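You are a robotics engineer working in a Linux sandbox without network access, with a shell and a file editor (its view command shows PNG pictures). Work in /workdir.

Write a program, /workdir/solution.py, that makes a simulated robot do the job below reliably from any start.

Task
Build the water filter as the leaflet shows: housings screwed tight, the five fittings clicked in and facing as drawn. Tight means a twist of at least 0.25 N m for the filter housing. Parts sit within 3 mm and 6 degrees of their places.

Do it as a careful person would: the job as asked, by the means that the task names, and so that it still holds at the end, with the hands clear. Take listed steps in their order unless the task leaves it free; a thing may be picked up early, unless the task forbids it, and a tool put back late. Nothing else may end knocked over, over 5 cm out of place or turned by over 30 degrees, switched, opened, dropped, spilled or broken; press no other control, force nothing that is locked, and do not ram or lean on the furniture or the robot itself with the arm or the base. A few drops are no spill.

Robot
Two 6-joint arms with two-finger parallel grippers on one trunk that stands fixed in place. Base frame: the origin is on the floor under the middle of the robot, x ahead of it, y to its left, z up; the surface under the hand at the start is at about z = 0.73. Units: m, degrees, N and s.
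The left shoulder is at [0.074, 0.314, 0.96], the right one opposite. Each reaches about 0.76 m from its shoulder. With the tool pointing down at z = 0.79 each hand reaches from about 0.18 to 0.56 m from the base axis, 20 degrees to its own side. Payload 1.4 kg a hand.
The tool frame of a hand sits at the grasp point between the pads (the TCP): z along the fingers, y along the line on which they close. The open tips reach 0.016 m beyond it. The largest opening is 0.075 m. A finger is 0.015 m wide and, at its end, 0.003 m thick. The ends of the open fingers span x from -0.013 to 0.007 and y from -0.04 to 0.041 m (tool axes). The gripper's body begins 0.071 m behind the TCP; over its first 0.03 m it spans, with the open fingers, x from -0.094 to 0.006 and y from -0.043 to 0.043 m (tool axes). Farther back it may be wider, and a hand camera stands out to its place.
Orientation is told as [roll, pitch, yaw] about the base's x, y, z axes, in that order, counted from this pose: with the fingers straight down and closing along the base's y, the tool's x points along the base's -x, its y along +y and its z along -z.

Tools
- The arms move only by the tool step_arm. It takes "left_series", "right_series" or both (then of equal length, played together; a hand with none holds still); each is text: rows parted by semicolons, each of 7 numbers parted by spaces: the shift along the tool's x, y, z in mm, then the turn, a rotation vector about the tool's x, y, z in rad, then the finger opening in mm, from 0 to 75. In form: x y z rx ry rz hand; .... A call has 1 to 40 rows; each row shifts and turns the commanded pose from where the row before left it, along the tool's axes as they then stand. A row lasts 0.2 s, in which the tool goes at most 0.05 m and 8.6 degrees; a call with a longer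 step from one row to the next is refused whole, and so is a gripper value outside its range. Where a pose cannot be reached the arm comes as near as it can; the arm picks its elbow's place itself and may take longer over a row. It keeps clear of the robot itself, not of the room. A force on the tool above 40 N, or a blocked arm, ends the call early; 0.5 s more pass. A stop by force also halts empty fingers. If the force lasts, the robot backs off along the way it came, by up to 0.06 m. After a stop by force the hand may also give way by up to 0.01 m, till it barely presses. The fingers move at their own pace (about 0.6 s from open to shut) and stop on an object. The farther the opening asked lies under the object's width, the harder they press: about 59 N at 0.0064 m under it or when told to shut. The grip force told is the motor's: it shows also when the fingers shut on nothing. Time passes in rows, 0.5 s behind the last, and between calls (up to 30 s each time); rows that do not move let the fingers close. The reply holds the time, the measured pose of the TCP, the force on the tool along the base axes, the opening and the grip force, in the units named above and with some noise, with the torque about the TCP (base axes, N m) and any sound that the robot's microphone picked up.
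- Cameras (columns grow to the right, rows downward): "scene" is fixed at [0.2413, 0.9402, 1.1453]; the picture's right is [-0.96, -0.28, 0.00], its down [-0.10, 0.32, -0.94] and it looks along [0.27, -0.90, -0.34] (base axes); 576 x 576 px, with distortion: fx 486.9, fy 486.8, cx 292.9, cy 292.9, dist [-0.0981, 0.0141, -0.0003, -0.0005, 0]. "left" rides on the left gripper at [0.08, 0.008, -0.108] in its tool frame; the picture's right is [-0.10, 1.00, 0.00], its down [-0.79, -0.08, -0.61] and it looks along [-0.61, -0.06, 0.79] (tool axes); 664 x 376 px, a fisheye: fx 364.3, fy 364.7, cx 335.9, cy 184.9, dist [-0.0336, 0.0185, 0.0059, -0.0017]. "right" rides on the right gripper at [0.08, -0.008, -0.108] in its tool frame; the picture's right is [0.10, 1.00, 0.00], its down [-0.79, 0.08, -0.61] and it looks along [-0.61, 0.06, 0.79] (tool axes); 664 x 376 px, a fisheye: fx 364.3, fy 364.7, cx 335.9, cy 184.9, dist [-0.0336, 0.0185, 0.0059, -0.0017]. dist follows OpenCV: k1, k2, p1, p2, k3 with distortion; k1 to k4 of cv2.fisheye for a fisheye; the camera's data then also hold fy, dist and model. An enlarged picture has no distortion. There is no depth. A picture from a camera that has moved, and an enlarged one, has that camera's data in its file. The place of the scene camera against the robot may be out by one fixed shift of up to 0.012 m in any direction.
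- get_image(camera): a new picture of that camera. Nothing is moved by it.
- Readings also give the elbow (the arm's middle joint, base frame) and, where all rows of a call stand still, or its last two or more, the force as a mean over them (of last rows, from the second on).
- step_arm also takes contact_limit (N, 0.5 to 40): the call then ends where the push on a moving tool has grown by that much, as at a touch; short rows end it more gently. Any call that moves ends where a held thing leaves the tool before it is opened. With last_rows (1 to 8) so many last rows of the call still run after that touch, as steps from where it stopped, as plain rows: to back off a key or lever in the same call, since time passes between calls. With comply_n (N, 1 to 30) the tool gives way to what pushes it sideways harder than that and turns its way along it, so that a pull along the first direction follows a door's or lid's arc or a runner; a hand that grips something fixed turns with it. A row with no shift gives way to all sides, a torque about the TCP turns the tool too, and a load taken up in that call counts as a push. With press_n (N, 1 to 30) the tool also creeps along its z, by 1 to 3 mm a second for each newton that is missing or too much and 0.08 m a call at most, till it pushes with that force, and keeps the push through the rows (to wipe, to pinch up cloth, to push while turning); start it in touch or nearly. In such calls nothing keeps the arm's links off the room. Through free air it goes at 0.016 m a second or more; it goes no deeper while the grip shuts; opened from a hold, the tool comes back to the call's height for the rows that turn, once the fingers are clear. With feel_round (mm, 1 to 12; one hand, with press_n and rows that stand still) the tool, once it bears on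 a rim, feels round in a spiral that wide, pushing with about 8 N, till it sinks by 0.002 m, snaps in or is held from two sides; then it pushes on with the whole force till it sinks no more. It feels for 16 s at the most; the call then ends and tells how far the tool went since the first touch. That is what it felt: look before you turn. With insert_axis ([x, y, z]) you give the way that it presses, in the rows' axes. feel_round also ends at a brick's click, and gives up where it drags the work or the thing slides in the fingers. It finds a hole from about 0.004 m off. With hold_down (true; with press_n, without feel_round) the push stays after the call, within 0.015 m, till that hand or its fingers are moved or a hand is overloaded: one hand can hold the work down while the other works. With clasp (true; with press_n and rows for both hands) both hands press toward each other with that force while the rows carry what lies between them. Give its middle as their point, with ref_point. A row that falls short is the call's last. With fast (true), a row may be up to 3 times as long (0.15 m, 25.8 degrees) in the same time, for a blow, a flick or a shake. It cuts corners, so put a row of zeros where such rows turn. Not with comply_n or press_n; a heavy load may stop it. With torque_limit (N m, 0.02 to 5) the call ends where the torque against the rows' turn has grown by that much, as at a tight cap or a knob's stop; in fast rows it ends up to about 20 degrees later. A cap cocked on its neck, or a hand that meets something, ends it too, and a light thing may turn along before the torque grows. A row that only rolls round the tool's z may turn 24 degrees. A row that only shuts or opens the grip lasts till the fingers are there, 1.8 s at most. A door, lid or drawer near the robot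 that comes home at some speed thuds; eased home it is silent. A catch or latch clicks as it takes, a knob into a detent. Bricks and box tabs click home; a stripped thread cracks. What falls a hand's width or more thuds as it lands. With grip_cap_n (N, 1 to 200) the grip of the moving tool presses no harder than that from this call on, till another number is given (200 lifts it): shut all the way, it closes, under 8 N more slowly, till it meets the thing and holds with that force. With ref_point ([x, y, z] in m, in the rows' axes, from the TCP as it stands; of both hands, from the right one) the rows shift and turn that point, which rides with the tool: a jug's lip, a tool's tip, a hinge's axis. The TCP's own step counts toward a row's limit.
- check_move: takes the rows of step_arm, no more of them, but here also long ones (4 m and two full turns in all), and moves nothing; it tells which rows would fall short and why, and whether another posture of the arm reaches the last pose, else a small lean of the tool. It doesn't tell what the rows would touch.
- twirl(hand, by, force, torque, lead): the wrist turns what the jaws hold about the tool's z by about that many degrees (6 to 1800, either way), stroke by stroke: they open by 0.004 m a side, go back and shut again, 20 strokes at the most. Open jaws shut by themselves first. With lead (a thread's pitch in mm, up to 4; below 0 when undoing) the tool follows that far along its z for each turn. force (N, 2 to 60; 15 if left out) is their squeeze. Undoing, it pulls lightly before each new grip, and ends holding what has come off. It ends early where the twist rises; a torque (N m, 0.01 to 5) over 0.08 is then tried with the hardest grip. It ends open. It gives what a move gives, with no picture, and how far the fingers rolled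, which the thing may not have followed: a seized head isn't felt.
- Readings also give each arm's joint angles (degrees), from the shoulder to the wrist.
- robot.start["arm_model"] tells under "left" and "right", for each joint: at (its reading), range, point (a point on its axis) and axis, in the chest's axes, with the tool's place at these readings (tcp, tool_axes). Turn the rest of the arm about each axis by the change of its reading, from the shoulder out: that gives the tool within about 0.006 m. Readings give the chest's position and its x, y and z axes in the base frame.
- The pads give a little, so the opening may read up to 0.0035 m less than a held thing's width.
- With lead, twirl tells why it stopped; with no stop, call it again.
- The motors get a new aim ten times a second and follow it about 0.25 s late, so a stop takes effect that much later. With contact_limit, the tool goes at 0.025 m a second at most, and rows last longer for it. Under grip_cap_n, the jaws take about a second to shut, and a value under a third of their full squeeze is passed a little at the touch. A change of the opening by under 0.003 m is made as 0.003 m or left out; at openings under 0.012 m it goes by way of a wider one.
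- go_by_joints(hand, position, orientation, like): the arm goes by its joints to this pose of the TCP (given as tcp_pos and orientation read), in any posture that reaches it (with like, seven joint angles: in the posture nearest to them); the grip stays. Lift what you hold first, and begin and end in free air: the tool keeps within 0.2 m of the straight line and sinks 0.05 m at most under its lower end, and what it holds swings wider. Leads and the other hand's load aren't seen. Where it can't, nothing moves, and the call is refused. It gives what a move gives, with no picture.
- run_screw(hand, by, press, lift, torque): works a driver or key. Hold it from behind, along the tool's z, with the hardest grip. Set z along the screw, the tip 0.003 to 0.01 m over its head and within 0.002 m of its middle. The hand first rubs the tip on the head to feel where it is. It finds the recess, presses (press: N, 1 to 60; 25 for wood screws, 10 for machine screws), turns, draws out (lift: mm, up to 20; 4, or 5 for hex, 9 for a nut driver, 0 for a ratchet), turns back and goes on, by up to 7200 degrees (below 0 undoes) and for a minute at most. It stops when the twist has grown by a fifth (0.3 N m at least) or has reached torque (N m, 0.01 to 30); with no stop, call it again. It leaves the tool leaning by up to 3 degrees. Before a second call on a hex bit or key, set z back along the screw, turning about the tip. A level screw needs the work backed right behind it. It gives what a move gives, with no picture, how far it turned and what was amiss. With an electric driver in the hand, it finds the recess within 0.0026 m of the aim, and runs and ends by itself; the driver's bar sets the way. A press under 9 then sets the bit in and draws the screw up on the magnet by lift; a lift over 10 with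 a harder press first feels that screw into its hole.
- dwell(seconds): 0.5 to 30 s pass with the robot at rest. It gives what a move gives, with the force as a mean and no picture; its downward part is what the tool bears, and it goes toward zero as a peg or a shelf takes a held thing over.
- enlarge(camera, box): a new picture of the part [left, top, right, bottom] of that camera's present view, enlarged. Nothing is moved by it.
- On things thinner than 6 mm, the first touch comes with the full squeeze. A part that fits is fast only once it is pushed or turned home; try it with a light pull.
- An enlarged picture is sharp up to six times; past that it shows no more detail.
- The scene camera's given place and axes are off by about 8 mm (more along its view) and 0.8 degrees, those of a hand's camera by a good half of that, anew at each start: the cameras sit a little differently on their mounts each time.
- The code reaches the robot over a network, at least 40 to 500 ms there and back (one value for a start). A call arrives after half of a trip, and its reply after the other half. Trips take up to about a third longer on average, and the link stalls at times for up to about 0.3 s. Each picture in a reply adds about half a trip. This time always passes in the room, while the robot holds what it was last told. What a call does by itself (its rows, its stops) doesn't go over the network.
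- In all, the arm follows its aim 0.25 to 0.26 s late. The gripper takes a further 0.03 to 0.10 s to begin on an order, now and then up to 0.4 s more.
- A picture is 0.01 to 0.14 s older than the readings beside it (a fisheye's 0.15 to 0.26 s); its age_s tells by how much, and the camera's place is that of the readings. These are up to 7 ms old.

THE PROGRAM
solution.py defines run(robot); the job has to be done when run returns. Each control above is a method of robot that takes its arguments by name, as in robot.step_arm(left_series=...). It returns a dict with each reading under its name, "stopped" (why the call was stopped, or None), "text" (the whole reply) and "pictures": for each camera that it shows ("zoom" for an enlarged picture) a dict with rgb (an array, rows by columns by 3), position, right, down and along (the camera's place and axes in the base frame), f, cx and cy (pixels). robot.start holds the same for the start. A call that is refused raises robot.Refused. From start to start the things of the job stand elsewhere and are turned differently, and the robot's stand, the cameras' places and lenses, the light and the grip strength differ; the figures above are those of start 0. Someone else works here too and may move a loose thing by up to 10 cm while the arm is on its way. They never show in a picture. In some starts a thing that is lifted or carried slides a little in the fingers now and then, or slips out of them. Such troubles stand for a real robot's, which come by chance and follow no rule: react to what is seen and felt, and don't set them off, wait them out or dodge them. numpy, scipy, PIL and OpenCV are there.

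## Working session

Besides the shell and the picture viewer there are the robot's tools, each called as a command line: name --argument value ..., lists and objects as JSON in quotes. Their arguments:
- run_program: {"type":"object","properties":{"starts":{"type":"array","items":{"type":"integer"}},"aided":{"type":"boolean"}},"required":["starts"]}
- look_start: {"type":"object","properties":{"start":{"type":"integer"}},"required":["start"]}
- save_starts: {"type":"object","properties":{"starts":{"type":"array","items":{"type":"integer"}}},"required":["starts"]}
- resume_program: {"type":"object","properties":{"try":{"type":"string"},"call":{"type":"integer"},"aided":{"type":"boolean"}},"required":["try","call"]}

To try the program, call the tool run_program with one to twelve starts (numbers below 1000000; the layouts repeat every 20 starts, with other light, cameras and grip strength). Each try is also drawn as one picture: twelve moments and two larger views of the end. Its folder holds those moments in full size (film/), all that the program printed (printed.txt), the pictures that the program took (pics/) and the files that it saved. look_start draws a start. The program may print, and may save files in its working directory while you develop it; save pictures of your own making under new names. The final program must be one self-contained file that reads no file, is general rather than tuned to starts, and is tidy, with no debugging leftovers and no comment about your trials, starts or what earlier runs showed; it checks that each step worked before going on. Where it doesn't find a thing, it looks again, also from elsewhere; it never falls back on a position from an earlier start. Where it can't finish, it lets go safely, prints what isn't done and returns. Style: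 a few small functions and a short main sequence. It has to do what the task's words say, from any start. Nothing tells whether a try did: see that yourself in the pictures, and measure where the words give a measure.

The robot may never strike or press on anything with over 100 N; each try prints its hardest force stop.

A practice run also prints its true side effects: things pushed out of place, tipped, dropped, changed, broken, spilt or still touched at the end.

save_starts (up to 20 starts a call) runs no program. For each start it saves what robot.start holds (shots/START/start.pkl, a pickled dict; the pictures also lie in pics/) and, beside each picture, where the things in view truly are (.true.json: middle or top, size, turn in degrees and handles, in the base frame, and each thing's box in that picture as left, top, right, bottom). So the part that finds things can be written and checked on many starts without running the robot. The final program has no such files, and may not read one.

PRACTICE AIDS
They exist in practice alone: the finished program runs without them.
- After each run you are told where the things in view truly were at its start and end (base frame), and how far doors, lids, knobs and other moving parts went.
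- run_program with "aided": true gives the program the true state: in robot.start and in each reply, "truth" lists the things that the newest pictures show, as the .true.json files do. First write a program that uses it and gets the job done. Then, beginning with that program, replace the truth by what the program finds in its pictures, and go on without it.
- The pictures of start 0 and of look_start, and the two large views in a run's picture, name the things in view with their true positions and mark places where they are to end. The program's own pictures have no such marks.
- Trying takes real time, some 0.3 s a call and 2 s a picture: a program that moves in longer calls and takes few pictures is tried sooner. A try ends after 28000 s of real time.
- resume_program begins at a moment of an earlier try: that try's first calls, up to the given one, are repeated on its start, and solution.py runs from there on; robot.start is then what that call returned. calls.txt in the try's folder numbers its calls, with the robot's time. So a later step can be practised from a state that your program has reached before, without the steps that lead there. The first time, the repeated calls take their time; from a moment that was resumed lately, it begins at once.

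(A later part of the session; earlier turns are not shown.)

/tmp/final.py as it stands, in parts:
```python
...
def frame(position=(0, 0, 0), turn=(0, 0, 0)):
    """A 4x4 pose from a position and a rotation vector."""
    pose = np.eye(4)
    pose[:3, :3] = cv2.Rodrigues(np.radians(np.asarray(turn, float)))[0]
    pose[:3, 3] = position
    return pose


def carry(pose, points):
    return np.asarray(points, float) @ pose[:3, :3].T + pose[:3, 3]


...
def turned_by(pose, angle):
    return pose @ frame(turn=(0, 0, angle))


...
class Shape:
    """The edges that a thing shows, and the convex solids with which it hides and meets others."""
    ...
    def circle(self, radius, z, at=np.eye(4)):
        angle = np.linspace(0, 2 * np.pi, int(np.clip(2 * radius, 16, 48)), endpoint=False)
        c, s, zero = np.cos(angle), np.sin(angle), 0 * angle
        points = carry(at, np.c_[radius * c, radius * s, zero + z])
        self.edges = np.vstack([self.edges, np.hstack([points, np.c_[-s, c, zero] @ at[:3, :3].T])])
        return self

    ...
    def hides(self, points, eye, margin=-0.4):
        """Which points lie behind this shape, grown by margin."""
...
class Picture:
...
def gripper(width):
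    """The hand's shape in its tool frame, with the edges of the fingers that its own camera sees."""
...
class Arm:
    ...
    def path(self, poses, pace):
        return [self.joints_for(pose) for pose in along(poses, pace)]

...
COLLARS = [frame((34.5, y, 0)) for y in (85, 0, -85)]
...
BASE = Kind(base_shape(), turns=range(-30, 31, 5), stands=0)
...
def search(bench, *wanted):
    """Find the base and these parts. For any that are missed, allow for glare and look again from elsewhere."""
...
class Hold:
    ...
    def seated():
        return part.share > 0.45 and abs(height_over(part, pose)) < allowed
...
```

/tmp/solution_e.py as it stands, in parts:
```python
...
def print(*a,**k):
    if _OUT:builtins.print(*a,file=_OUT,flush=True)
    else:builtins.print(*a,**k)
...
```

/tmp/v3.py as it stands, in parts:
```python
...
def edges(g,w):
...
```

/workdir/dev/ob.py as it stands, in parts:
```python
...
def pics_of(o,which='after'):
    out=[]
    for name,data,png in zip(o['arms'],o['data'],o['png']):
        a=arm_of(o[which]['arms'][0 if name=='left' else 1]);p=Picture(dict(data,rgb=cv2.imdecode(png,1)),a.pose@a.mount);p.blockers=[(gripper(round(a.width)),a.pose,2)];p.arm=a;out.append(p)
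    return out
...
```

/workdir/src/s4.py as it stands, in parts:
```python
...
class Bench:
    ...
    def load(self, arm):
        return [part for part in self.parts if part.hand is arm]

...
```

```bash
cd /workdir; cat src/s3.py src/s4.py
```

```text
# ---------------------------------------------------------------- the parts

COLLARS = [frame((34.5, y, 0)) for y in (85, 0, -85)]
PORTS = [frame((-45.5, y, 0)) for y in (122, 60, 0, -60, -122)]
BOARD = -30
HEADINGS = range(-90, 91, 10)

# Colours: the logarithms of red and of blue over green, how far off they may be, and the range of brightness.
ANY, BLACK, GREY = (0, 0, 9, 0, 256), (0, -0.05, 0.3, 0, 90), (0, -0.03, 0.2, 100, 256)
BLUE, GREEN, RED = (-0.45, 0.42, 0.38, 0, 256), (-0.7, -0.45, 0.38, 0, 256), (0.9, -0.1, 0.48, 0, 256)
YELLOW, ORANGE, CREAM = (0.1, -0.9, 0.38, 0, 256), (0.48, -0.96, 0.4, 0, 256), (0.08, -0.25, 0.3, 100, 256)

# How far a part may lie from where it is thought to be: shifts and turns, in the hand's axes if it is held.
ROUGH = (5, 5, 0.5, 0.2, 0.2, 4)
STANDING = (1.2, 1.2, 0.5, 0.2, 0.2, 2)
HELD = (2, 0.7, 2, 1, 1.2, 1)
LOOSELY_HELD = (2, 0.7, 2, 3, 2, 3)
SEATED = (0.4, 0.4, 1.5, 0.8, 0.8, 5)
FIXED = (0.001,) * 6


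def base_shape():
    shape = Shape().box((-77.5, -145, -26.5), (77.5, 145, 0), 5)
    for at in PORTS:
        shape.circle(6.2, 0, at)
    for at in COLLARS:
        shape.turned([(22.85, 0), (22.85, 13.5)], 19.3, at).turned([(5.4, 0), (5.4, 22.5), (3.9, 24)], at=at)
        shape.loop(carry(at, [(-49.8, -27.2, 0), (-37.6, -27.2, 0), (-37.6, 27.2, 0), (-49.8, 27.2, 0)]))
    return shape


def brace_shape():
    shape = Shape().box((-14, -105, 0), (14, 105, 12))
    for y in (-85, 0, 85):
        shape.circle(6.8, 12, frame((0, y, 0)))
    return shape


def fitting(*profile):
    """A fitting's round body on its stem."""
    return Shape().turned([(5.6, -14), (5.6, 0)]).turned(profile)


def tap_shape():
    shape = fitting((9.5, 0), (9.5, 22))
    bend = [(0, 31 * (np.cos(angle) - 1), 106 + 30 * np.sin(angle)) for angle in np.linspace(0, np.pi, 9)]
    pipe = np.array([(0, 0, 22), *bend, (0, -62, 94.5)])
    for start, way in zip(pipe, np.diff(pipe, axis=0)):
        at = frame(start, (np.degrees(np.arctan2(-way[1], way[2])), 0, 0))
        shape.turned([(5.95, 0), (5.95, np.linalg.norm(way))], at=at, rims=False)
    return shape.circle(5.95, 0, frame(pipe[-1]))


def elbow_shape():
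    nozzle = [(7.2, 10), (7.2, 24.1), (7.8, 24.1), (7.8, 28.9)]
    return fitting((9.8, 0), (9.8, 30)).turned(nozzle, at=frame((0, 0, 21.6), (-90, 0, 0)))


@dataclass(eq=False)
class Kind:
    """Heights are those of a part's own origin, counted from the base's top."""
    shape: Shape
    paint: tuple = ANY  # its colour
    spot: tuple = (0, 0, 15)  # a point that shows this colour
    turns: tuple = (0,)  # the ways it may face
    stands: float = -14  # where it waits
    mouth: float = 14  # where it meets its socket
    seat: float = 0  # where it ends
    depth: float = 4  # how far it has to sink from the mouth to be surely in
    grips: tuple = ()  # where the TCP may go, seen along the hand's heading
    leans: tuple = ()
    headings: range = HEADINGS
    width: float = 0  # between the pads
    gape: float = 20  # how much wider the fingers come
    squeeze: float = 40
    held: tuple = HELD
    slides: range = range(0, 19, 3)  # how far it may slide down in the fingers and still be held
    swings: tuple = (0,)  # how far it may swing about the pads
    push: float = 0  # how hard its stem may have to be pushed into its port
    in_port: "Kind" = None  # how it is gripped once it stands in its port, if not in the same way


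BASE = Kind(base_shape(), turns=range(-30, 31, 5), stands=0)
RING = Kind(Shape().turned([(28.9, 0.7), (28.9, 4.6)], 23.4), stands=-22, mouth=13.5, grips=[(-5, 26, 18.2)],
            leans=(28, 32, 36), headings=range(-10, 11, 10), width=5, gape=13, squeeze=20, held=LOOSELY_HELD)
CARTRIDGE = Kind(Shape().turned([(17.1, 0), (17.1, 6.3), (17.1, 84.7), (17.1, 91.2), (5.2, 91.2), (5.2, 101)]),
                 spot=(0, 0, 50), stands=BOARD, mouth=24, depth=3,
                 grips=[(-4, 0, 64)], leans=(28, 34, 40), width=34, squeeze=25, slides=range(0, 46, 3))
CAP = Kind(Shape().turned([(20, 0), (20, 10.7), (17, 15.2)]), GREEN, (0, 0, 10), stands=BOARD, mouth=102, seat=91.5,
           depth=3, grips=[(-6, 0, 17.5)], leans=(28, 34, 40), width=40, squeeze=20)
HOUSING = Kind(Shape().turned([(27.35, 0), (27.35, 114), (20, 118.4), (5.7, 118.4), (5.7, 132)]), BLUE, (0, 0, 70),
               stands=BOARD, mouth=14.5, seat=5, depth=1.3,
               grips=[(-3, 0, z) for z in (60, 78, 94)], leans=(47, 55, 62, 69), width=54.5, slides=range(0, 46, 3))
BRACE = Kind(brace_shape(), GREY, (0, 42, 12), range(-90, 90, 10), stands=BOARD, mouth=137, seat=123.4, depth=3,
             grips=[(-42, 0, 17)], leans=(35, 40, 45), headings=range(-90, 91, 180), width=28, squeeze=60,
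             slides=range(0, 11, 2), swings=np.arange(-6, 13, 1.5))
GAUGE = Kind(fitting((18.5, 9.1), (18.5, 24.7)).circle(16.9, 24.7), GREY, (6, 6, 25),
             grips=[(-4, 0, 24)], leans=(35, 40, 45, 50), width=37, push=30)
DRAIN = Kind(fitting((10.92, 0.6), (10.92, 17.3), (9.6, 18.3)), RED,
             grips=[(-8, 0, 19)], leans=(30, 35, 40, 45), width=21.6, push=34)
VALVE = Kind(fitting((10.5, 0), (10.5, 8.5)).box((-5.1, -18.5, 9.2), (5.1, 18.5, 23.8), 2.5), YELLOW, (0, 0, 20),
             range(-90, 90, 30), grips=[(-5, 0, 24)], leans=(30, 35, 40, 45), headings=range(1), width=37, push=34)
ELBOW = Kind(elbow_shape(), GREY, (0, 0, 24), range(-180, 180, 30),
             grips=[(-9, 0, 22)], leans=(42, 45, 48), headings=range(77, 78), width=19.6, push=4)
ELBOW.in_port = replace(ELBOW, grips=[(-4, 9.5, 24)], leans=(30, 35, 40, 45), headings=range(1), width=38.7, push=34)
TAP = Kind(tap_shape(), turns=range(-180, 180, 15), grips=[(-5, 0, 42)], leans=(55, 58), headings=range(-30, 1, 10),
           width=11.5, squeeze=50, held=LOOSELY_HELD, push=38)
SPOUT = replace(TAP, grips=[(-54, 0, 124)], leans=(26, 30), headings=range(90, 91), gape=45, squeeze=200, push=0,
                in_port=TAP)


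class Part:
    """A thing of the job. Its place is told against the base, or against the hand that holds it."""

    def __init__(self, name, kind, socket=None, place=None):
        self.name, self.kind, self.shape, self.socket = name, kind, kind.shape, socket
        self.hand, self.place, self.spread, self.share, self.home = None, place, STANDING, 0, None

    @property
    def goal(self):
        return raised(self.socket, self.kind.seat)

    @property
    def pose(self):
        return self.hand.pose @ self.place if self.hand else self.place

    def pass_to(self, hand, spread):
        pose = self.pose
        self.hand, self.place, self.spread = hand, inverse(hand.pose) @ pose if hand else pose, spread

    def edges_in(self, picture, blockers, pose=None):
        """The edges that it shows; a stem is hidden unless it is held."""
        edges = picture.visible(self.shape, self.pose if pose is None else pose, blockers)
        return edges if self.hand or self.kind is BASE else edges[edges[:, 2] > -0.1]

    def moved(self, step):
        """Its place after a small step. A held part turns about the pads; a round one shows no turn of its own."""
        place = frame(step[:3], step[3:]) @ self.place if self.hand else nudged(self.place, step)
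        return place if len(self.kind.turns) > 1 else turned_by(place, -yaw_of(inverse(self.place) @ place))


# ---------------------------------------------------------------- the bench


NARROW, WIDE = (10, 8, 6, 4, 3, 2), (24, 20, 16, 12, 9, 6, 4, 3, 2)
# What may be wrong when the models do not fit a picture, and by how much each has to mend the fit to be believed.
SUSPECTS = {"nothing": 0, "depth": 0.03, "place": 0.2, "arms": 0.1}


class Bench:
    """What is known of the base, the parts and the two hands."""

    def __init__(self, robot):
        self.sounds = []
        self.left, self.right = self.arms = Arm(robot, "left", self.sounds), Arm(robot, "right", self.sounds)
        self.base, self.parts = Part("base", BASE, place=np.eye(4)), []
        self.base.spread = FIXED

    def blockers(self, but, viewer):
        """All that may hide a part from an arm's camera."""
        things = [(part.shape, part.pose, 1) for part in [self.base, *self.parts] if part is not but]
        things += [(gripper(round(arm.width)), arm.pose, 2) for arm in self.arms]
        return things + [(CAMERA_BODY, self.other(viewer).pose, 2)]

    def snapshot(self):
        return [(thing, vars(thing).copy()) for thing in (*self.arms, self.base, *self.parts)]

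    @staticmethod
    def restore(snapshot):
        for thing, values in snapshot:
            vars(thing).update(values)

    def observe(self, arms, parts=()):
        """Take a picture with each arm, and fit the arms' errors and the parts' places to them all at once.
        Each part, the base too, is left with the share of its edges that were met."""
        pictures, parts = [arm.picture() for arm in arms], [self.base, *parts]
        before, tries, expected, misfits = self.snapshot(), [], 20, []
        for suspect, handicap in SUSPECTS.items():
            self.restore(before)
            met = self.explain(arms, pictures, parts, suspect, misfits)
            if met is None:
                continue
            hits, count = met[min(1, len(parts) - 1)::len(parts)].sum(0)
            expected, misfits = max(expected, count), [part for part in parts if part.share < 0.45]
            tries.append((share_of(met) + (1.5 * hits - 0.5 * count) / expected - handicap, self.snapshot()))
            if all(hit > (0.65 if len(parts) > 1 else 0.85) * count for hit, count in met if count > 15):
                break
        self.restore(max(tries, key=lambda entry: entry[0])[1])
        shares = [part.share for part in parts]
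        if max(shares) < 0.45:
            self.restore(before)
        for part, share in zip(parts, shares):
            part.share = share
        for arm, picture in zip(arms, pictures):
            picture.pose, picture.blockers = arm.pose @ arm.mount, [(gripper(round(arm.width)), arm.pose, 2)]
        return pictures

    def explain(self, arms, pictures, parts, suspect, misfits):
        """Match the pictures on a suspicion of what is wrong. Returns the edges met, if it leads anywhere."""
        start = np.zeros(24 * len(arms) + 6 * len(parts))
        if suspect in ("depth", "place"):
            loose = [part for part in parts if part.hand or part in misfits]
            trials = [(part, self.other_poses(part, suspect, len(arms))) for part in loose]
            if not any([self.pick_pose(arms, pictures, part, poses) for part, poses in trials if poses]):
                return None
        if suspect == "arms":
            for arm in arms:
                arm.doubt = arm.doubt + np.diag(np.r_[4, 4, 0, 0, 0, 1, np.zeros(12), np.full(6, 0.3)] ** 2)
            start[:24 * len(arms)] = np.ravel([self.best_guess(*view) for view in zip(arms, pictures)])
        met = self.match(arms, pictures, parts, NARROW, start)
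        return None if suspect == "arms" and max(share_of(met), self.base.share) < 0.65 else met

    def other_poses(self, part, suspect, views):
        """Where to look for a part that does not fit. If it stands, it may be a little aside. If it is held, it may
        have slid down or swung about the pads, and its own hand's camera is a poor judge of how far away it is."""
        if suspect == "place" and part.hand:
            swung = [part.hand.pose @ frame(turn=(0, angle, 0)) @ part.place for angle in part.kind.swings]
            return [raised(pose, -drop) for pose in swung for drop in part.kind.slides]
        if suspect == "place" and part.spread == STANDING:
            return [frame(shift) @ part.pose for shift in grid((8, 2), (8, 2), (0, 1))]
        if suspect == "depth" and part.hand and views > 1:
            sight = part.pose[:3, 3] - (part.hand.pose @ part.hand.mount)[:3, 3]
            return [frame(sight / np.linalg.norm(sight) * far) @ part.pose for far in range(-18, 19, 2)]
        return []

    def pick_pose(self, arms, pictures, part, poses):
        """Move a part to that one of the poses which suits the pictures best, and tell whether it has moved.
        Where the poses differ in height alone, upright edges tell nothing."""
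        before, scores = part.pose, np.zeros(len(poses))
        steepest = 0.5 if np.allclose(poses[0][:2], poses[-1][:2]) else 2
        for arm, picture in zip(arms, pictures):
            picture.pose, blockers = arm.pose @ arm.mount, self.blockers(part, arm)
            sets = [part.edges_in(picture, blockers, pose) for pose in poses]
            sets = [edges[np.abs(edges[:, 5]) < steepest] for edges in sets]
            scores += np.array([edge_scores(picture, edges, (inverse(picture.pose) @ pose)[None], 3)[0]
                                * min(len(edges), 30) ** 0.5 if len(edges) else 0 for edges, pose in zip(sets, poses)])
        best = poses[scores.argmax()]
        part.place = inverse(part.hand.pose) @ best if part.hand else best
        return not np.allclose(best, before, atol=0.01)

    def best_guess(self, arm, picture):
        """Of many likely changes to an arm's errors, the one with which the base suits its picture best."""
        steps = np.random.default_rng(0).multivariate_normal(np.zeros(24), arm.doubt, 600) * np.c_[0:1:600j] ** 0.2
        picture.pose = arm.pose @ arm.mount
        edges = self.base.edges_in(picture, self.blockers(self.base, arm))
        seen = inverse([arm.pose_with(arm.errors + step) @ arm.mount for step in steps])
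        return steps[edge_scores(picture, edges[::1 + len(edges) // 200], seen, 3).argmax() if len(edges) > 20 else 0]

    def match(self, arms, pictures, parts, reaches, start=None):
        errors, places = [arm.errors for arm in arms], [part.place for part in parts]
        cuts = np.cumsum([24] * len(arms) + [6] * len(parts))
        doubt = block_diag(*[arm.doubt for arm in arms], *[np.diag(part.spread) ** 2 for part in parts])

        def apply(x):
            steps = np.split(x, cuts)
            for arm, error, step in zip(arms, errors, steps):
                arm.errors = error + step
            for part, place, step in zip(parts, places, steps[len(arms):]):
                part.place = place
                part.place = part.moved(step)
            for arm, picture in zip(arms, pictures):
                picture.pose = arm.pose @ arm.mount
            poses = [part.pose for part in parts]
            return [inverse(picture.pose) @ pose for picture in pictures for pose in poses]
        x = np.zeros(len(doubt)) if start is None else start
        for stage in (reaches, (3, 2, 2)):
            apply(x)
            sights = [(picture, part.edges_in(picture, self.blockers(part, arm)))
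                      for arm, picture in zip(arms, pictures) for part in parts]
            x, rest, met = fit(sights, apply, doubt, x, stage)
        apply(x)
        for arm, cut in zip(arms, cuts):
            arm.doubt = rest[cut - 24:cut, cut - 24:cut]
        for k, part in enumerate(parts):
            part.share = share_of(met[k::len(parts)])
        return met

    def clicked(self):
        """Whether the fitting that is being put in has been heard to click, and not to pop out since."""
        return self.sounds[-1:] == ["snap"]

    def other(self, arm):
        return self.right if arm is self.left else self.left

    def load(self, arm):
        return [part for part in self.parts if part.hand is arm]

    def beneath(self, part):
        """The other parts that have been put on this part's socket."""
        return [other for other in self.parts
                if other is not part and np.linalg.norm(other.pose[:2, 3] - part.socket[:2, 3]) < 10]

    def cloud(self, but=(), hands=()):
        """Points on all that is in the way, with hands at these poses."""
        points = [carry(part.pose, part.shape.skin) for part in [self.base, *self.parts] if part not in but]
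        return np.vstack(points + [carry(pose, HAND_SKIN) for pose in hands])

    def surroundings(self, but, places):
        """The cloud for working at these places, without what the part there stands on."""
        cloud = self.cloud(but)
        for place in places:
            offset = cloud - place[:3, 3]
            cloud = cloud[(offset[:, 2] > 1) | (np.linalg.norm(offset, axis=1) > 60)]
        return cloud

    def room(self, pose, cloud, width, load=()):
        """How near a hand at this pose, and the parts it holds, come to the points of the cloud or the board."""
        points = carry(inverse(pose), cloud)
        points = points[np.all(np.abs(points - (0, 0, -60)) < (140, 140, 180), axis=1)]
        solids = [(gripper(round(width)), np.eye(4)), (CAMERA_BODY, np.eye(4))]
        solids += [(part.shape, part.place) for part in load]
        gaps = [shape.distances(carry(inverse(at), points)).min(initial=99) for shape, at in solids]
        lows = [carry(pose, CAMERA_CORNERS)] + [carry(pose @ part.place, part.shape.edges[:, :3]) for part in load]
        return min(*gaps, np.vstack(lows)[:, 2].min() - BOARD)

    def comfort(self, arm, poses, cloud, width, push=0):
        """A mark for working at these poses: up to 0 where the joints and the hand have room to spare."""
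        joints = [arm.joints_for(pose) for pose in poses]
        spare = min(map(leeway, joints))
        if spare < 2:
            return -np.inf
        room = min(self.room(pose, cloud, width) for pose in poses)
        twist = max(abs(angles[4] - 90) + abs(angles[5]) for angles in joints)
        strain = push * np.abs(levers(joints[0], arm.side) / STIFFNESS).max()
        faults = (40 - spare) / 8, (16 - room) / 3, twist / 50, abs(joints[0][0]) / 25, (strain - 22) / 2
        return -sum(max(0, fault) ** 2 for fault in faults)

    def travel(self, arm, goal):
        """Take the hand to a pose over and round whatever is in the way."""
        if arm.adrift:
            arm.reset_aim()
        start, load, width = arm.pose, self.load(arm), max(arm.width, arm.opening)
        cloud = self.cloud(load, [self.other(arm).pose])
        least = min(20, *(self.room(pose, cloud, width, load) - 2 for pose in (start, goal)))
        spare = min(4, *(leeway(arm.joints_for(pose)) - 1 for pose in (start, goal)))
        low = min(start[2, 3], goal[2, 3])
        for rise, back in sorted(itertools.product(range(0, 241, 20), range(0, 201, 40)), key=sum):
            ends = [frame((-back, 0, max(0, low + rise - pose[2, 3]))) @ pose for pose in (start, goal)]
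            route = [start, *ends, goal]
            if all(leeway(joints) > max(0, spare) for joints in arm.path(route, 40)) and all(
                    self.room(pose, cloud, width, load) > least for pose in along(route, 12)):
                return arm.move(*route[1:])
        raise Trouble(f"no free way for the {arm.name} hand")

    def watch(self, part, pose, hands, berth=215):
        """Take the free hand to where its camera has a good second view of a part that the other hand brings to
        a pose, clear of all the poses that this hand is to take, of which the first is the one to be watched.
        The hands' middles stay a berth apart."""
        arm, target = self.other(part.hand), carry(pose, (0, 0, 10))
        cloud, picture, views = self.cloud([], hands), Picture(arm.lens, None), []
        first = target - carry(hands[0] @ part.hand.mount, (0, 0, 0))
        things = [(thing.shape, thing.pose, 1) for thing in self.parts if not thing.hand]
        things += [(gripper(round(part.hand.width)), hands[0], 2), (CAMERA_BODY, hands[0], 2)]
        for lean, heading, distance in itertools.product((0, 20, 40), range(-100, 101, 10), range(210, 411, 50)):
            view = hand_pose((0, 0, 0), lean, heading)
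            view = frame(target - carry(view @ arm.mount, (0, 0, distance))) @ view
            apart = min(np.linalg.norm(carry(view, HAND_MIDDLE) - carry(hand, HAND_MIDDLE)) for hand in hands)
            if leeway(arm.joints_for(view)) > 15 and apart > berth and self.room(view, cloud, OPEN) > 32:
                picture.pose, blockers = view @ arm.mount, things + [(gripper(OPEN), view, 2)]
                seen = len(picture.visible(part.shape, pose, blockers))
                base = len(picture.visible(BASE.shape, self.base.pose, blockers + [(part.shape, pose, 1)]))
                across = np.linalg.norm(np.cross(first, picture.pose[:3, 2]))
                views.append((seen * base ** 0.5 * across ** 2 / distance, view))
        if not views:
            return []
        arm.opening = OPEN
        try:
            self.travel(arm, max(views, key=lambda entry: entry[0])[1])
        except Stopped:
            self.park(arm)
            return self.watch(part, pose, hands, berth + 35)
        return [arm]

    def park(self, arm):
        rest = arm.own(hand_pose((300, 440 * arm.side, 980), 10, 10 * arm.side))
        if np.linalg.norm(between(rest, arm.pose)[:3]) > 50:
            self.travel(arm, rest)
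```

```bash
cd /workdir; cat src/s2.py src/s5.py
```

```text
# ---------------------------------------------------------------- the robot's build

CHEST = frame((0, 0, 960))
DOWNWARD = frame(turn=(0, 180, 0))
LINKS = [((20, 0, 0), (0, 1, 0)), ((0, 0, 264), (0, 1, 0)), ((-60, 0, 245), (0, 1, 0))]
JOINT_LOW, JOINT_HIGH = np.array([-148, -88, 30, -88, 2, -118]), np.array([173, 118, 175, 88, 178, 118])
CAMERA_MOUNT = {"left": frame((80, 7.8, -107), (-28.42, -31.37, 91.75)),
                "right": frame((79.9, -7.8, -107.7), (-30.57, -27.72, 81.1))}
FINGER_BACK = [(5.9, 3.14, 12.4), (6.0, 5.06, 1.4), (6.0, 7.37, -11.6), (6.8, 13.94, -29.6), (6.8, 21.5, -47.6)]
FINGER_FRONT = [(-12.7, 0.77, 10.4), (-22.1, 0.77, -1.6), (-29.6, 0.77, -13.6), (-37.1, 0.77, -25.6)]
FINGERTIP, HAND_MIDDLE = np.array([3.8, 0, 18.2]), (-44, 0, -110)
OPEN = 75


def hand_pose(position, lean=0, heading=0, roll=0):
    """A tool pose with the fingers leaning from straight down toward the heading."""
    return frame(position, (0, 0, heading)) @ frame(turn=(roll, 0, 0)) @ frame(turn=(0, -lean, 0)) @ DOWNWARD


@lru_cache
def gripper(width):
    """The hand's shape in its tool frame, with the edges of the fingers that its own camera sees."""
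    shape = Shape().lump(corners_of((-94, -43, -200), (6, 43, -62)))
    for side in (1, -1):
        def placed(points):
            return (np.array(points) + (0, width / 2, 0)) * (1, side, 1)
        for curve in (FINGER_BACK, FINGER_FRONT)[:1 + (width > 30)]:
            for a, b in zip(placed(curve), placed(curve)[1:]):
                shape.line(a, b, 2.5)
        shape.line(*placed([(3.8, 0.5, 18.2), (3.8, 2, 18.2)]), 0.5)
        knuckle = [(6, 0, -12), (-29, 0, -12), (6, 7.5, -12), (-29, 5, -12)]
        shape.lump(placed(knuckle + [(6, 0, 16), (-9, 0, 16), (6, 3, 16), (-9, 3, 16)]))
        shape.lump(placed(knuckle + [(6, 0, -66), (-66, 0, -66), (6, 28, -66), (-66, 20, -66)]))
    return shape


CAMERA_CORNERS = corners_of((68, -24, -134), (102, 24, -100))
CAMERA_BODY = Shape().lump(np.vstack([CAMERA_CORNERS, corners_of((0, -15, -190), (6, 15, -130))]))
HAND_SKIN = np.vstack([gripper(OPEN).skin, CAMERA_BODY.skin])


def chain(joints, side):
    """The TCP's pose in the chest's frame at six joint angles, with each joint's axis and a point on it."""
    links = [((60, 300 * side, 0), (0, 0, -side)), *LINKS, ((0, 0, 73.5), (-side, 0, 0)), ((0, 0, 0), (0, 0, -side))]
    pose, axes, points = np.eye(4), [], []
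    for (offset, axis), angle in zip(links, joints - np.array([0, 0, 0, 0, 90, 0])):
        pose = pose @ frame(offset, np.multiply(axis, angle))
        axes.append(pose[:3, :3] @ axis)
        points.append(pose[:3, 3])
    return pose @ frame((44.1, 0, 166.8)), np.array(axes), np.array(points)


def solve_joints(pose, side):
    """The joint angles, elbow up, for a TCP pose in the chest's frame; beyond its reach the arm is stretched out."""
    wrist = carry(pose, (-44.1, 0, -166.8)) - (60, 300 * side, 0)
    swing = np.degrees(np.arctan2(wrist[1], wrist[0]))
    into = frame(turn=(0, 0, -swing))
    pitch, bend, spin = Rotation.from_matrix((into @ pose)[:3, :3]).as_euler("YXZ", degrees=True)
    out, _, up = carry(into, wrist) - (20, 0, 0) - carry(frame(turn=(0, pitch, 0)), (0, 0, 73.5))
    upper, fore = 264, np.hypot(60, 245)
    span = np.clip(np.hypot(out, up), upper - fore + 0.01, upper + fore - 0.01)
    shoulder = np.degrees(np.arctan2(out, up) - np.arccos((upper ** 2 + span ** 2 - fore ** 2) / (2 * upper * span)))
    elbow = np.degrees(np.arccos((span ** 2 - upper ** 2 - fore ** 2) / (2 * upper * fore)) + np.arctan2(60, 245))
    flex = (pitch - shoulder - elbow + 180) % 360 - 180
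    return np.array([-side * swing, shoulder, elbow, flex, 90 - side * bend, -side * spin])


def levers(joints, side, point=(0, 0, 0)):
    """The lever that a downward force on a point of the tool has about each joint."""
    pose, axes, points = chain(joints, side)
    return (np.cross(carry(pose, point) - points, (0, 0, -1)) * axes).sum(1)


def weight_levers(joints, side):
    return levers(joints, side, HAND_MIDDLE) / 300


# ---------------------------------------------------------------- one arm

# What is unknown of an arm: where it stands against the filter's base (6), its joints' zeros (6), their sag (6)
# and a local rest (6). Until the base is found, it is thought of as in the middle of the robot's reach.
ERROR_MEAN = np.r_[-520, 0, -775, 0, -0.7, 0, np.zeros(6), 0, 0.1, 0.7, 1.3, 0.2, 0, np.zeros(6)]
ERROR_SPREAD = np.r_[25, 40, 8, 0.4, 0.4, 4, 0.6, 0.6, 0.7, 3.5, 2, 2, 0.01, 0.4, 0.5, 0.6, 0.3, 0.01, np.full(6, 0.13)]
BACKLASH, GIVE = np.array([0.17, 0, 0, 0.03, 0.04, 0.04]), np.array([0.06, 0.06, 0.06, 0, 0, 0])
FRICTION = np.array([0.42, 0.98, 0.55, 0.55, 0.38, 0.4])
RUN_UP = np.array([0.9, 1, 1, 1, 1.2, 1])
SMALLEST_TURN = np.array([0.04, 0.04, 0.05, 0.07, 0.08, 0.1])
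STIFFNESS = 1000 * np.radians([80, 80, 80, 10, 10, 10])  # N mm for each degree
MOST_STRAIN = 28  # a joint that lags farther behind its aim counts as blocked


def leeway(joints):
    """How far the joint nearest to one of its limits is from it."""
    return min(*(joints - JOINT_LOW), *(JOINT_HIGH - joints))


def halted(reply):
    """Why a call ended early or fell short, if it did."""
    return reply.get("stopped") or next((note for key, note in reply.items() if "out of reach" in key), None)


class Stopped(Trouble):
    """A move ended early."""


class Arm:
    """Moves a hand to true poses: it keeps an estimate of the readings' errors and of the joints' friction."""

    def __init__(self, robot, name, sounds):
        self.robot, self.name, self.side, self.sounds = robot, name, 1 if name == "left" else -1, sounds
        self.mount, self.lens = CAMERA_MOUNT[name], robot.start["pictures"][name]
        self.errors, self.doubt = ERROR_MEAN.copy(), np.diag(ERROR_SPREAD ** 2)
        self.bias, self.friction = np.zeros(6), FRICTION
        self.joints = self.aim = np.delete(robot.start[f"{name}_joint angles"], 2)
        self.command, self.opening = chain(self.aim, self.side)[0], OPEN
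        self.adrift, self.placed = True, False
        self.read(robot.start)

    def ask(self, control, **arguments):
        """Call one of the robot's controls, and note what is heard of catches that take or let go."""
        reply = control(**arguments)
        self.sounds.extend(re.findall("snap|pop", reply.get("heard", "")))
        return reply

    def read(self, reply):
        told = frame(np.multiply(reply[f"{self.name}_tcp_pos"], 1000))
        told[:3, :3] = Rotation.from_euler("xyz", reply[f"{self.name}_orientation"], degrees=True).as_matrix()
        motors = solve_joints(inverse(CHEST) @ told @ DOWNWARD, self.side)
        if halted(reply):
            self.aim, self.command, self.adrift = motors, chain(motors, self.side)[0], True
        self.lead = self.aim - self.bias - motors
        self.joints = motors - GIVE * self.lead - BACKLASH * np.tanh(self.lead / 0.2)
        self.weight = weight_levers(self.joints, self.side)
        self.width, self.reply = 1000 * reply[f"{self.name}_width"], reply

    def forget(self, angle):
        """The local part of the errors fades as the joints turn."""
        keep = np.r_[np.ones(18), np.full(6, np.exp(-0.15 - angle / 25))]
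        self.errors = self.errors * keep
        self.doubt = self.doubt * np.outer(keep, keep) + np.diag((1 - keep ** 2) * ERROR_SPREAD ** 2)

    def true_joints(self, errors):
        _, zeros, sag, rest = errors.reshape(4, 6)
        return self.joints + zeros + rest + sag * self.weight

    def pose_with(self, errors):
        return nudged(CHEST, errors[:6]) @ chain(self.true_joints(errors), self.side)[0]

    @property
    def pose(self):
        return self.pose_with(self.errors)

    @property
    def stretched(self):
        """Whether the elbow is so straight that the arm is slow to come to rest."""
        return self.joints[2] < JOINT_LOW[2] + 2

    def own(self, pose):
        """A pose that is given in the robot's own frame."""
        return nudged(CHEST, self.errors[:6]) @ inverse(CHEST) @ pose

    def joints_for(self, goal):
        stand, zeros, sag, rest = self.errors.reshape(4, 6)
        joints = plain = solve_joints(inverse(nudged(CHEST, stand)) @ goal, self.side) - zeros - rest
        for _ in range(2):
            joints = plain - sag * weight_levers(joints, self.side)
        return joints

    def path(self, poses, pace):
        return [self.joints_for(pose) for pose in along(poses, pace)]

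    def drive(self, aims, rest=2, **options):
        """Send the motors through these joint aims, a row for each, and then let them rest."""
        rows = []
        for aim in aims:
            for pose in along([self.command, chain(aim, self.side)[0]], 40):
                row = between(np.eye(4), inverse(self.command) @ pose)
                shift, turn = row[:3].round(1), np.radians(row[3:]).round(4)
                rows.append(" ".join(f"{value:.4f}" for value in (*shift, *turn, self.opening)))
                self.command = self.command @ frame(shift, np.degrees(turn))
            self.aim = aim
        rows += [f"0 0 0 0 0 0 {self.opening:.1f}"] * rest
        for first in range(0, len(rows), 40):
            reply = self.ask(self.robot.step_arm, **{f"{self.name}_series": ";".join(rows[first:][:40])}, **options)
            if halted(reply):
                break
        self.read(reply)
        if halted(reply):
            raise Stopped(f"the {self.name} arm was held up ({halted(reply)})")

    def follow(self, path, free=True):
        """Go through these joint angles, leading each joint by its friction. In free air the lead is learned,
        and the motors are eased at the end so that nothing creeps."""
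        last, ways, aims = self.joints, np.zeros(6), []
        self.forget(np.abs(path[-1] - last).max())
        for joints in path:
            moves = np.abs(joints - last) > SMALLEST_TURN
            ways = np.where(moves, np.sign(joints - last), ways)
            aims = aims or [last + self.bias + 0.9 * ways * self.friction]
            last = np.where(moves, joints, last)
            aims.append(last + self.bias + ways * self.friction)
        self.drive(aims + [aims[-1]] * 2 + [last + self.bias] * free, rest=0)
        if free and not self.stretched:
            surprise = np.clip(last - self.joints, -0.8, 0.8) * np.abs(ways)
            self.bias = np.clip(self.bias + 0.25 * surprise, -1.5, 1.5)
            self.friction = np.clip(self.friction + 0.06 * ways * surprise, 0.5 * FRICTION, 2 * FRICTION)

    def move(self, *goals, pace=25, free=True):
        self.follow(self.path([self.pose, *goals], pace) or [self.joints], free)

    def lower(self, goal, height=12):
        """Come down onto a pose in free air. Joints stick and jump over small angles, so each is given a run-up."""
        top = raised(goal, height)
        down = [self.joints_for(top), *self.path([top, goal], max(3.1, height / 10))]
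        travel = down[-1] - down[0]
        ways = np.where(np.abs(travel) > 0.3, np.sign(travel), 1)
        extra = ways * np.maximum(RUN_UP - ways * travel, 0)
        path = self.path([self.pose, top], 12)[:-1]
        path += [joints - extra * left for joints, left in zip(down, np.linspace(1, 0, len(down)))]
        self.follow(path)

    def settle(self, goal, allowed, height=12):
        """Come down onto a pose again and again, till the hand stops within the allowed distances of it."""
        for attempt in range(10):
            self.lower(goal, 10 if attempt else height)
            if np.linalg.norm(between(goal, self.pose)[:3] / allowed) < 1 + attempt / 8:
                break

    def strain(self, point, force):
        """How far the motors' aims must lead for the hand to put this force on a point."""
        _, axes, points = chain(self.true_joints(self.errors), self.side)
        into = inverse(nudged(CHEST, self.errors[:6]))
        return (np.cross(carry(into, point) - points, into[:3, :3] @ force) * axes).sum(1) / STIFFNESS

    def rub(self, pose, point, offsets, force):
        """Slide a point that the hand holds through these offsets from a pose, bearing down on it lightly."""
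        last, aims = self.joints_for(frame(offsets[0]) @ pose), []
        for offset, step in zip(offsets[1:], np.diff(offsets, axis=0)):
            joints = self.joints_for(frame(offset) @ pose)
            drag = 0.5 * step / np.linalg.norm(step) - (0, 0, 1)
            lead = 0.8 * self.friction * np.clip((joints - last) / SMALLEST_TURN, -1, 1)
            aims.append(joints + self.bias + lead + self.strain(point, force * drag))
            last = joints
        self.drive(aims, rest=0)

    def push(self, pose, point, force):
        """From a pose in touch, press down on a point and let off again."""
        start, lead = self.joints_for(pose) + self.bias, self.strain(point, (0, 0, -force))
        full = start + lead * min(1, MOST_STRAIN / np.abs(lead).max())
        with suppress(Stopped):
            self.drive([*np.linspace(start, full, 6)[1:], full, *np.linspace(full, start, 5)[1:]], rest=0)
        self.ease()

    def ease(self):
        """Take the strain off the motors where the hand stands."""
        for _ in range(3):
            before = self.joints
            self.drive(np.linspace(self.aim, self.joints + self.bias, 4)[1:], rest=1)
            if np.abs(self.joints - before).max() < 0.3:
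                break

    def reset_aim(self):
        """Set the motors' aim afresh, a little higher up in free air: after a stop it is not known exactly."""
        aim = self.joints_for(raised(self.pose, 5))
        command = chain(aim, self.side)[0]
        told = CHEST @ command @ DOWNWARD
        angles = Rotation.from_matrix(told[:3, :3]).as_euler("xyz", degrees=True)
        with suppress(self.robot.Refused):
            reply = self.ask(self.robot.go_by_joints, hand=self.name, position=(told[:3, 3] / 1000).tolist(),
                             orientation=angles.tolist(), like=np.insert(aim, 2, 0).tolist())
            self.aim, self.command, self.adrift = aim, command, False
            self.read(reply)
            self.drive([])

    def grip(self, opening, force=200):
        self.opening = opening
        with suppress(Stopped):  # only the fingers have to move
            self.drive([], rest=7, grip_cap_n=force)

    def picture(self):
        if self.stretched:
            with suppress(Stopped):
                self.drive([], 5)
        return Picture(self.ask(self.robot.get_image, camera=self.name)["pictures"][self.name], self.pose @ self.mount)

    def find_mount(self):
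        """Measure how the camera sits on the hand, from the fingers in its picture."""
        picture, hand = self.picture(), gripper(round(self.width, 1))
        edges, steps = picture.visible(hand, self.pose), grid(*[(12, 1.5)] * 3, *[(0, 1)] * 3)

        def seen(step):
            return [inverse(nudged(CAMERA_MOUNT[self.name], step))]
        best = steps[edge_scores(picture, edges, np.array([seen(step)[0] for step in steps]), 3).argmax()]
        step, _, met = fit([(picture, edges)], seen, np.diag([3.3] * 3 + [0.27] * 3) ** 2, best)
        self.mount = inverse(seen(step)[0])
        return share_of(met)




# ---------------------------------------------------------------- finding things

# Where a hand looks from: ahead of the robot, out to its own side of the base, height, lean and heading.
VIEWS = [(370, 70, 950, 7, -15), (330, 200, 950, 15, -35), (350, 290, 950, 0, -20), (410, 330, 950, 0, 0),
         (330, 360, 950, -8, 5)]
MORE_VIEWS = [(420, 150, 960, 10, 10), (300, 260, 950, -10, -10), (320, 420, 950, 10, -30), (320, 100, 950, 0, 0)]
TILE = grid((35, 5), (35, 5), (0, 1))


def painted(picture, points, paint, slack):
    colours, shown = picture.colours(points)
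    red, green, blue = np.log(colours + 8).T
    tinted = np.hypot(red - green - paint[0], blue - green - paint[1]) < paint[2] * slack
    return shown & tinted & (paint[3] / slack <= colours.max(1)) & (colours.max(1) < paint[4] * slack)


def likely_places(pictures, kind, extent, others=(), slack=1, blur=2):
    """Upright poses within this extent of the base, the one that suits the pictures' colours and edges best first."""
    found = []
    for middle in grid(*[(size, 75) for size in extent], (0, 1)) + (-30, 0, kind.stands):
        places = middle + TILE
        for other in others:
            places = places[other.shape.distances(carry(inverse(other.pose), places + (0, 0, 5))) > 6]
        near = [picture for picture in pictures if np.linalg.norm(picture.pose[:2, 3] - middle[:2]) < 420]
        for turn in kind.turns if len(places) else ():
            centre = frame(middle, (0, 0, turn))
            poses, scores = np.tile(centre, (len(places), 1, 1)), np.zeros(len(places))
            poses[:, :3, 3] = places
            for picture in near:
                right = painted(picture, places + centre[:3, :3] @ kind.spot, kind.paint, slack)
                edges = picture.visible(kind.shape, centre) if right.any() else np.zeros((0, 6))
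                edges = edges if kind is BASE else edges[edges[:, 2] > -0.1]
                if len(edges) > 12:
                    seen = inverse(picture.pose) @ poses[right]
                    scores[right] += edge_scores(picture, edges[::1 + len(edges) // 70], seen, blur)
            found.append((scores.max(), poses[scores.argmax()]))
    return [pose for score, pose in sorted(found, key=lambda entry: -entry[0]) if score > 0]


def find_base(bench, arm):
    """Look for the base with an arm whose errors are not known yet."""
    picture, before, tries = arm.picture(), bench.snapshot(), [(0.68, bench.snapshot())]
    for pose in likely_places([picture], BASE, (80, 230), blur=4)[:4]:
        bench.restore(before)
        arm.errors, arm.placed = np.r_[between(CHEST, inverse(pose) @ arm.own(CHEST)), arm.errors[6:]], True
        for reaches in (WIDE, NARROW):
            arm.doubt = np.diag(ERROR_SPREAD ** 2)
            bench.match([arm], [picture], [bench.base], reaches)
        tries.append((bench.base.share, bench.snapshot()))
    bench.restore(max(tries, key=lambda entry: entry[0])[1])


def look_round(bench, views):
    """Pictures of the board from both hands, each with its true pose."""
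    pictures = []
    for arm in bench.arms:
        bench.park(bench.other(arm))
        for ahead, out, height, lean, heading in views:
            beside = inverse(bench.left.own(np.eye(4)))[1, 3] + out * arm.side
            with suppress(Trouble):
                bench.travel(arm, arm.own(hand_pose((ahead, beside, height), lean, heading * arm.side)))
            if not arm.placed and arm.find_mount() > 0.6:
                find_base(bench, arm)
            if arm.placed:
                pictures += bench.observe([arm])
    return pictures


def measure(bench, part, pose, pictures):
    """Fit a standing part to earlier pictures, from this pose on.
    Returns the share of its edges that were met, how much evidence that is, and the pose found."""
    things = [(thing.shape, thing.pose, 1) for thing in (bench.base, *bench.parts)]
    part.place, part.spread = pose, STANDING
    for reaches in ((7, 5, 4), (3, 2, 2)):
        sights = [(picture, part.edges_in(picture, things + picture.blockers)) for picture in pictures]
        step, _, met = fit(sights, lambda x: [inverse(picture.pose) @ part.moved(x) for picture in pictures],
                           np.diag(ROUGH) ** 2, reaches=reaches)
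        part.place = part.moved(step)
    return share_of(met), met.sum(0) @ (1, -0.4), part.place


def locate(bench, part, pictures, slack, least):
    """Add a part to the bench if the pictures show one of its kind that is not known yet."""
    last, tries = part.place, []
    guesses = likely_places(pictures, part.kind, (150, 450), [bench.base, *bench.parts], slack)[:24]
    for pose in guesses if last is None else [upright(last), *guesses]:
        tries.append(measure(bench, part, pose, pictures))
        if len(tries) > 5 and max(share for share, _, _ in tries) > 0.7:
            break
    best = max(tries, key=lambda entry: entry[0], default=(0, 0, last))
    if best[0] > least - 0.1:
        facings = [measure(bench, part, frame(best[2][:3, 3], (0, 0, turn)), pictures) for turn in part.kind.turns]
        best = max(best, *facings, key=lambda entry: entry[1])
    part.share, part.place = best[0], best[2] if best[0] > least else last
    if part.share > least:
        bench.parts.append(part)


def search(bench, *wanted):
    """Find the base and these parts. For any that are missed, allow for glare and look again from elsewhere."""
    pictures = []
    for views, least in ((VIEWS, 0.62), (MORE_VIEWS, 0.48)):
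        pictures += look_round(bench, views)
        bench.parts = [part for part in bench.parts if part not in wanted]
        for slack, part in itertools.product((1, 1.6, 2.5), wanted):
            if part not in bench.parts:
                locate(bench, part, pictures, slack, least)
        wanted = [part for part in wanted if part not in bench.parts]
        missing = ["base"] * (not all(arm.placed for arm in bench.arms)) + [part.name for part in wanted]
        if not missing:
            return
    raise Trouble("not found: " + ", ".join(missing))
```

```bash
cd /workdir; export OMP_NUM_THREADS=1; cat > /tmp/c.py <<'E'
import sys;sys.path.insert(0,'dev')
from ob import *
import re
rows=[]
for d in sorted(glob.glob('runs/04[5-9]_*')+glob.glob('runs/05*_*')):
    try:obs=[o for o in pickle.load(open(d+'/obs.pkl','rb')) if o['tag']=='press_ring']
    except Exception as e:continue
    lines=[l.strip() for l in open(d+'/out.txt') if l.startswith('    down')]
    for o,l in zip(obs,lines):
        p=pics_of(o)[0]
        c=min(COLLARS,key=lambda c:np.linalg.norm(c[:2,3]-carry(p.arm.pose,(0,0,60))[:2]))
        m=re.search(r'T(\S+),(\S+),(\S+)/(\S+)/(\S+)',l)
        if m: rows.append((d[5:],tuple(map(float,m.groups())),c,p.data,p.pose,p.arm.pose,p.arm.width))
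pickle.dump(rows,open('/tmp/rings.pkl','wb'));print(len(rows))
E
python /tmp/c.py; cat > /tmp/d.py <<'E'
import sys;sys.path.insert(0,'dev')
from ob import *
rows=pickle.load(open('/tmp/rings.pkl','rb'))
def shade(p,pose,r=26.2):
    points=carry(pose,Shape().circle(r,2.6).edges[:,:3])
    colours, shown = p.colours(points)
    v=colours[shown & ~BASE.shape.hides(points, p.pose[:3, 3], 1)].max(1)
    return v
out=[]
for d,T,c,data,pose,ap,w in rows:
    p=Picture(data,pose);p.blockers=[(gripper(round(w)),ap,2)]
    be=np.median(shade(p,c,37))
    s=shade(p,c)
    W=[shade(p,turned_by(c,t)@frame((0,-sh,z),(a,0,0))) for t in range(0,360,30) for a,z,sh in((11,7,0.5),(19,9.5,1.5))]
    f=lambda v:np.mean(np.log(v+8))
    g=lambda v:np.log(np.mean(v)+8)
    out.append((d,T[2],T[4],np.median(s)/be,np.quantile(s,.95)/be,min(map(f,W))-f(s),min(map(g,W))-g(s),np.quantile(s,.95)/np.median(s),np.mean(s<.45*be)))
pickle.dump(out,open('/tmp/out.pkl','wb'))
A=np.array([o[1:] for o in out]);seated=A[:,0]<3.5
np.set_printoptions(precision=2,suppress=True,linewidth=200)
print(seated.sum(),(~seated).sum())
for k,n in enumerate(['med','q95','f','g','q/m','dark']):
    print(n,'seated',np.quantile(A[seated,k+2],[0,.01,.05,.5,.95,.99,1]),'wedged',np.quantile(A[~seated,k+2],[0,.01,.05,.5,.95,.99,1]))
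print(sorted(set(zip(A[~seated,0],A[~seated,1]))))
E
python /tmp/d.py
```

```text
455
271 184
med seated [0.09 0.11 0.13 0.16 0.3  0.32 0.34] wedged [0.16 0.17 0.18 0.44 0.71 0.73 1.47]
q95 seated [0.14 0.15 0.17 0.22 0.36 0.39 0.41] wedged [0.19 0.19 0.21 0.56 0.99 1.33 1.93]
f seated [0.22 0.32 0.38 0.54 0.71 0.75 0.79] wedged [-0.92 -0.9  -0.82 -0.46  0.06  0.09  0.11]
g seated [0.44 0.47 0.5  0.77 1.02 1.09 1.1 ] wedged [-0.98 -0.94 -0.87 -0.52  0.08  0.12  0.17]
q/m seated [1.04 1.1  1.13 1.31 2.04 2.64 3.39] wedged [1.04 1.05 1.07 1.2  2.49 3.13 3.43]
dark seated [0.97 1.   1.   1.   1.   1.   1.  ] wedged [0.   0.07 0.14 0.53 1.   1.   1.  ]
[(np.float64(8.0), np.float64(11.0)), (np.float64(8.0), np.float64(12.0)), (np.float64(9.0), np.float64(9.0)), (np.float64(9.0), np.float64(10.0)), (np.float64(9.0), np.float64(11.0)), (np.float64(9.0), np.float64(12.0)), (np.float64(9.0), np.float64(13.0)), (np.float64(10.0), np.float64(11.0)), (np.float64(10.0), np.float64(12.0)), (np.float64(10.0), np.float64(13.0)), (np.float64(10.0), np.float64(14.0)), (np.float64(10.0), np.float64(15.0)), (np.float64(10.0), np.float64(16.0)), (np.float64(11.0), np.float64(14.0)), (np.float64(11.0), np.float64(15.0)), (np.float64(11.0), np.float64(16.0)), (np.float64(11.0), np.float64(17.0)), (np.float64(11.0), np.float64(18.0)), (np.float64(12.0), np.float64(18.0)), (np.float64(12.0), np.float64(19.0)), (np.float64(12.0), np.float64(20.0)), (np.float64(12.0), np.float64(21.0)), (np.float64(13.0), np.float64(20.0)), (np.float64(13.0), np.float64(21.0)), (np.float64(13.0), np.float64(22.0))]
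```

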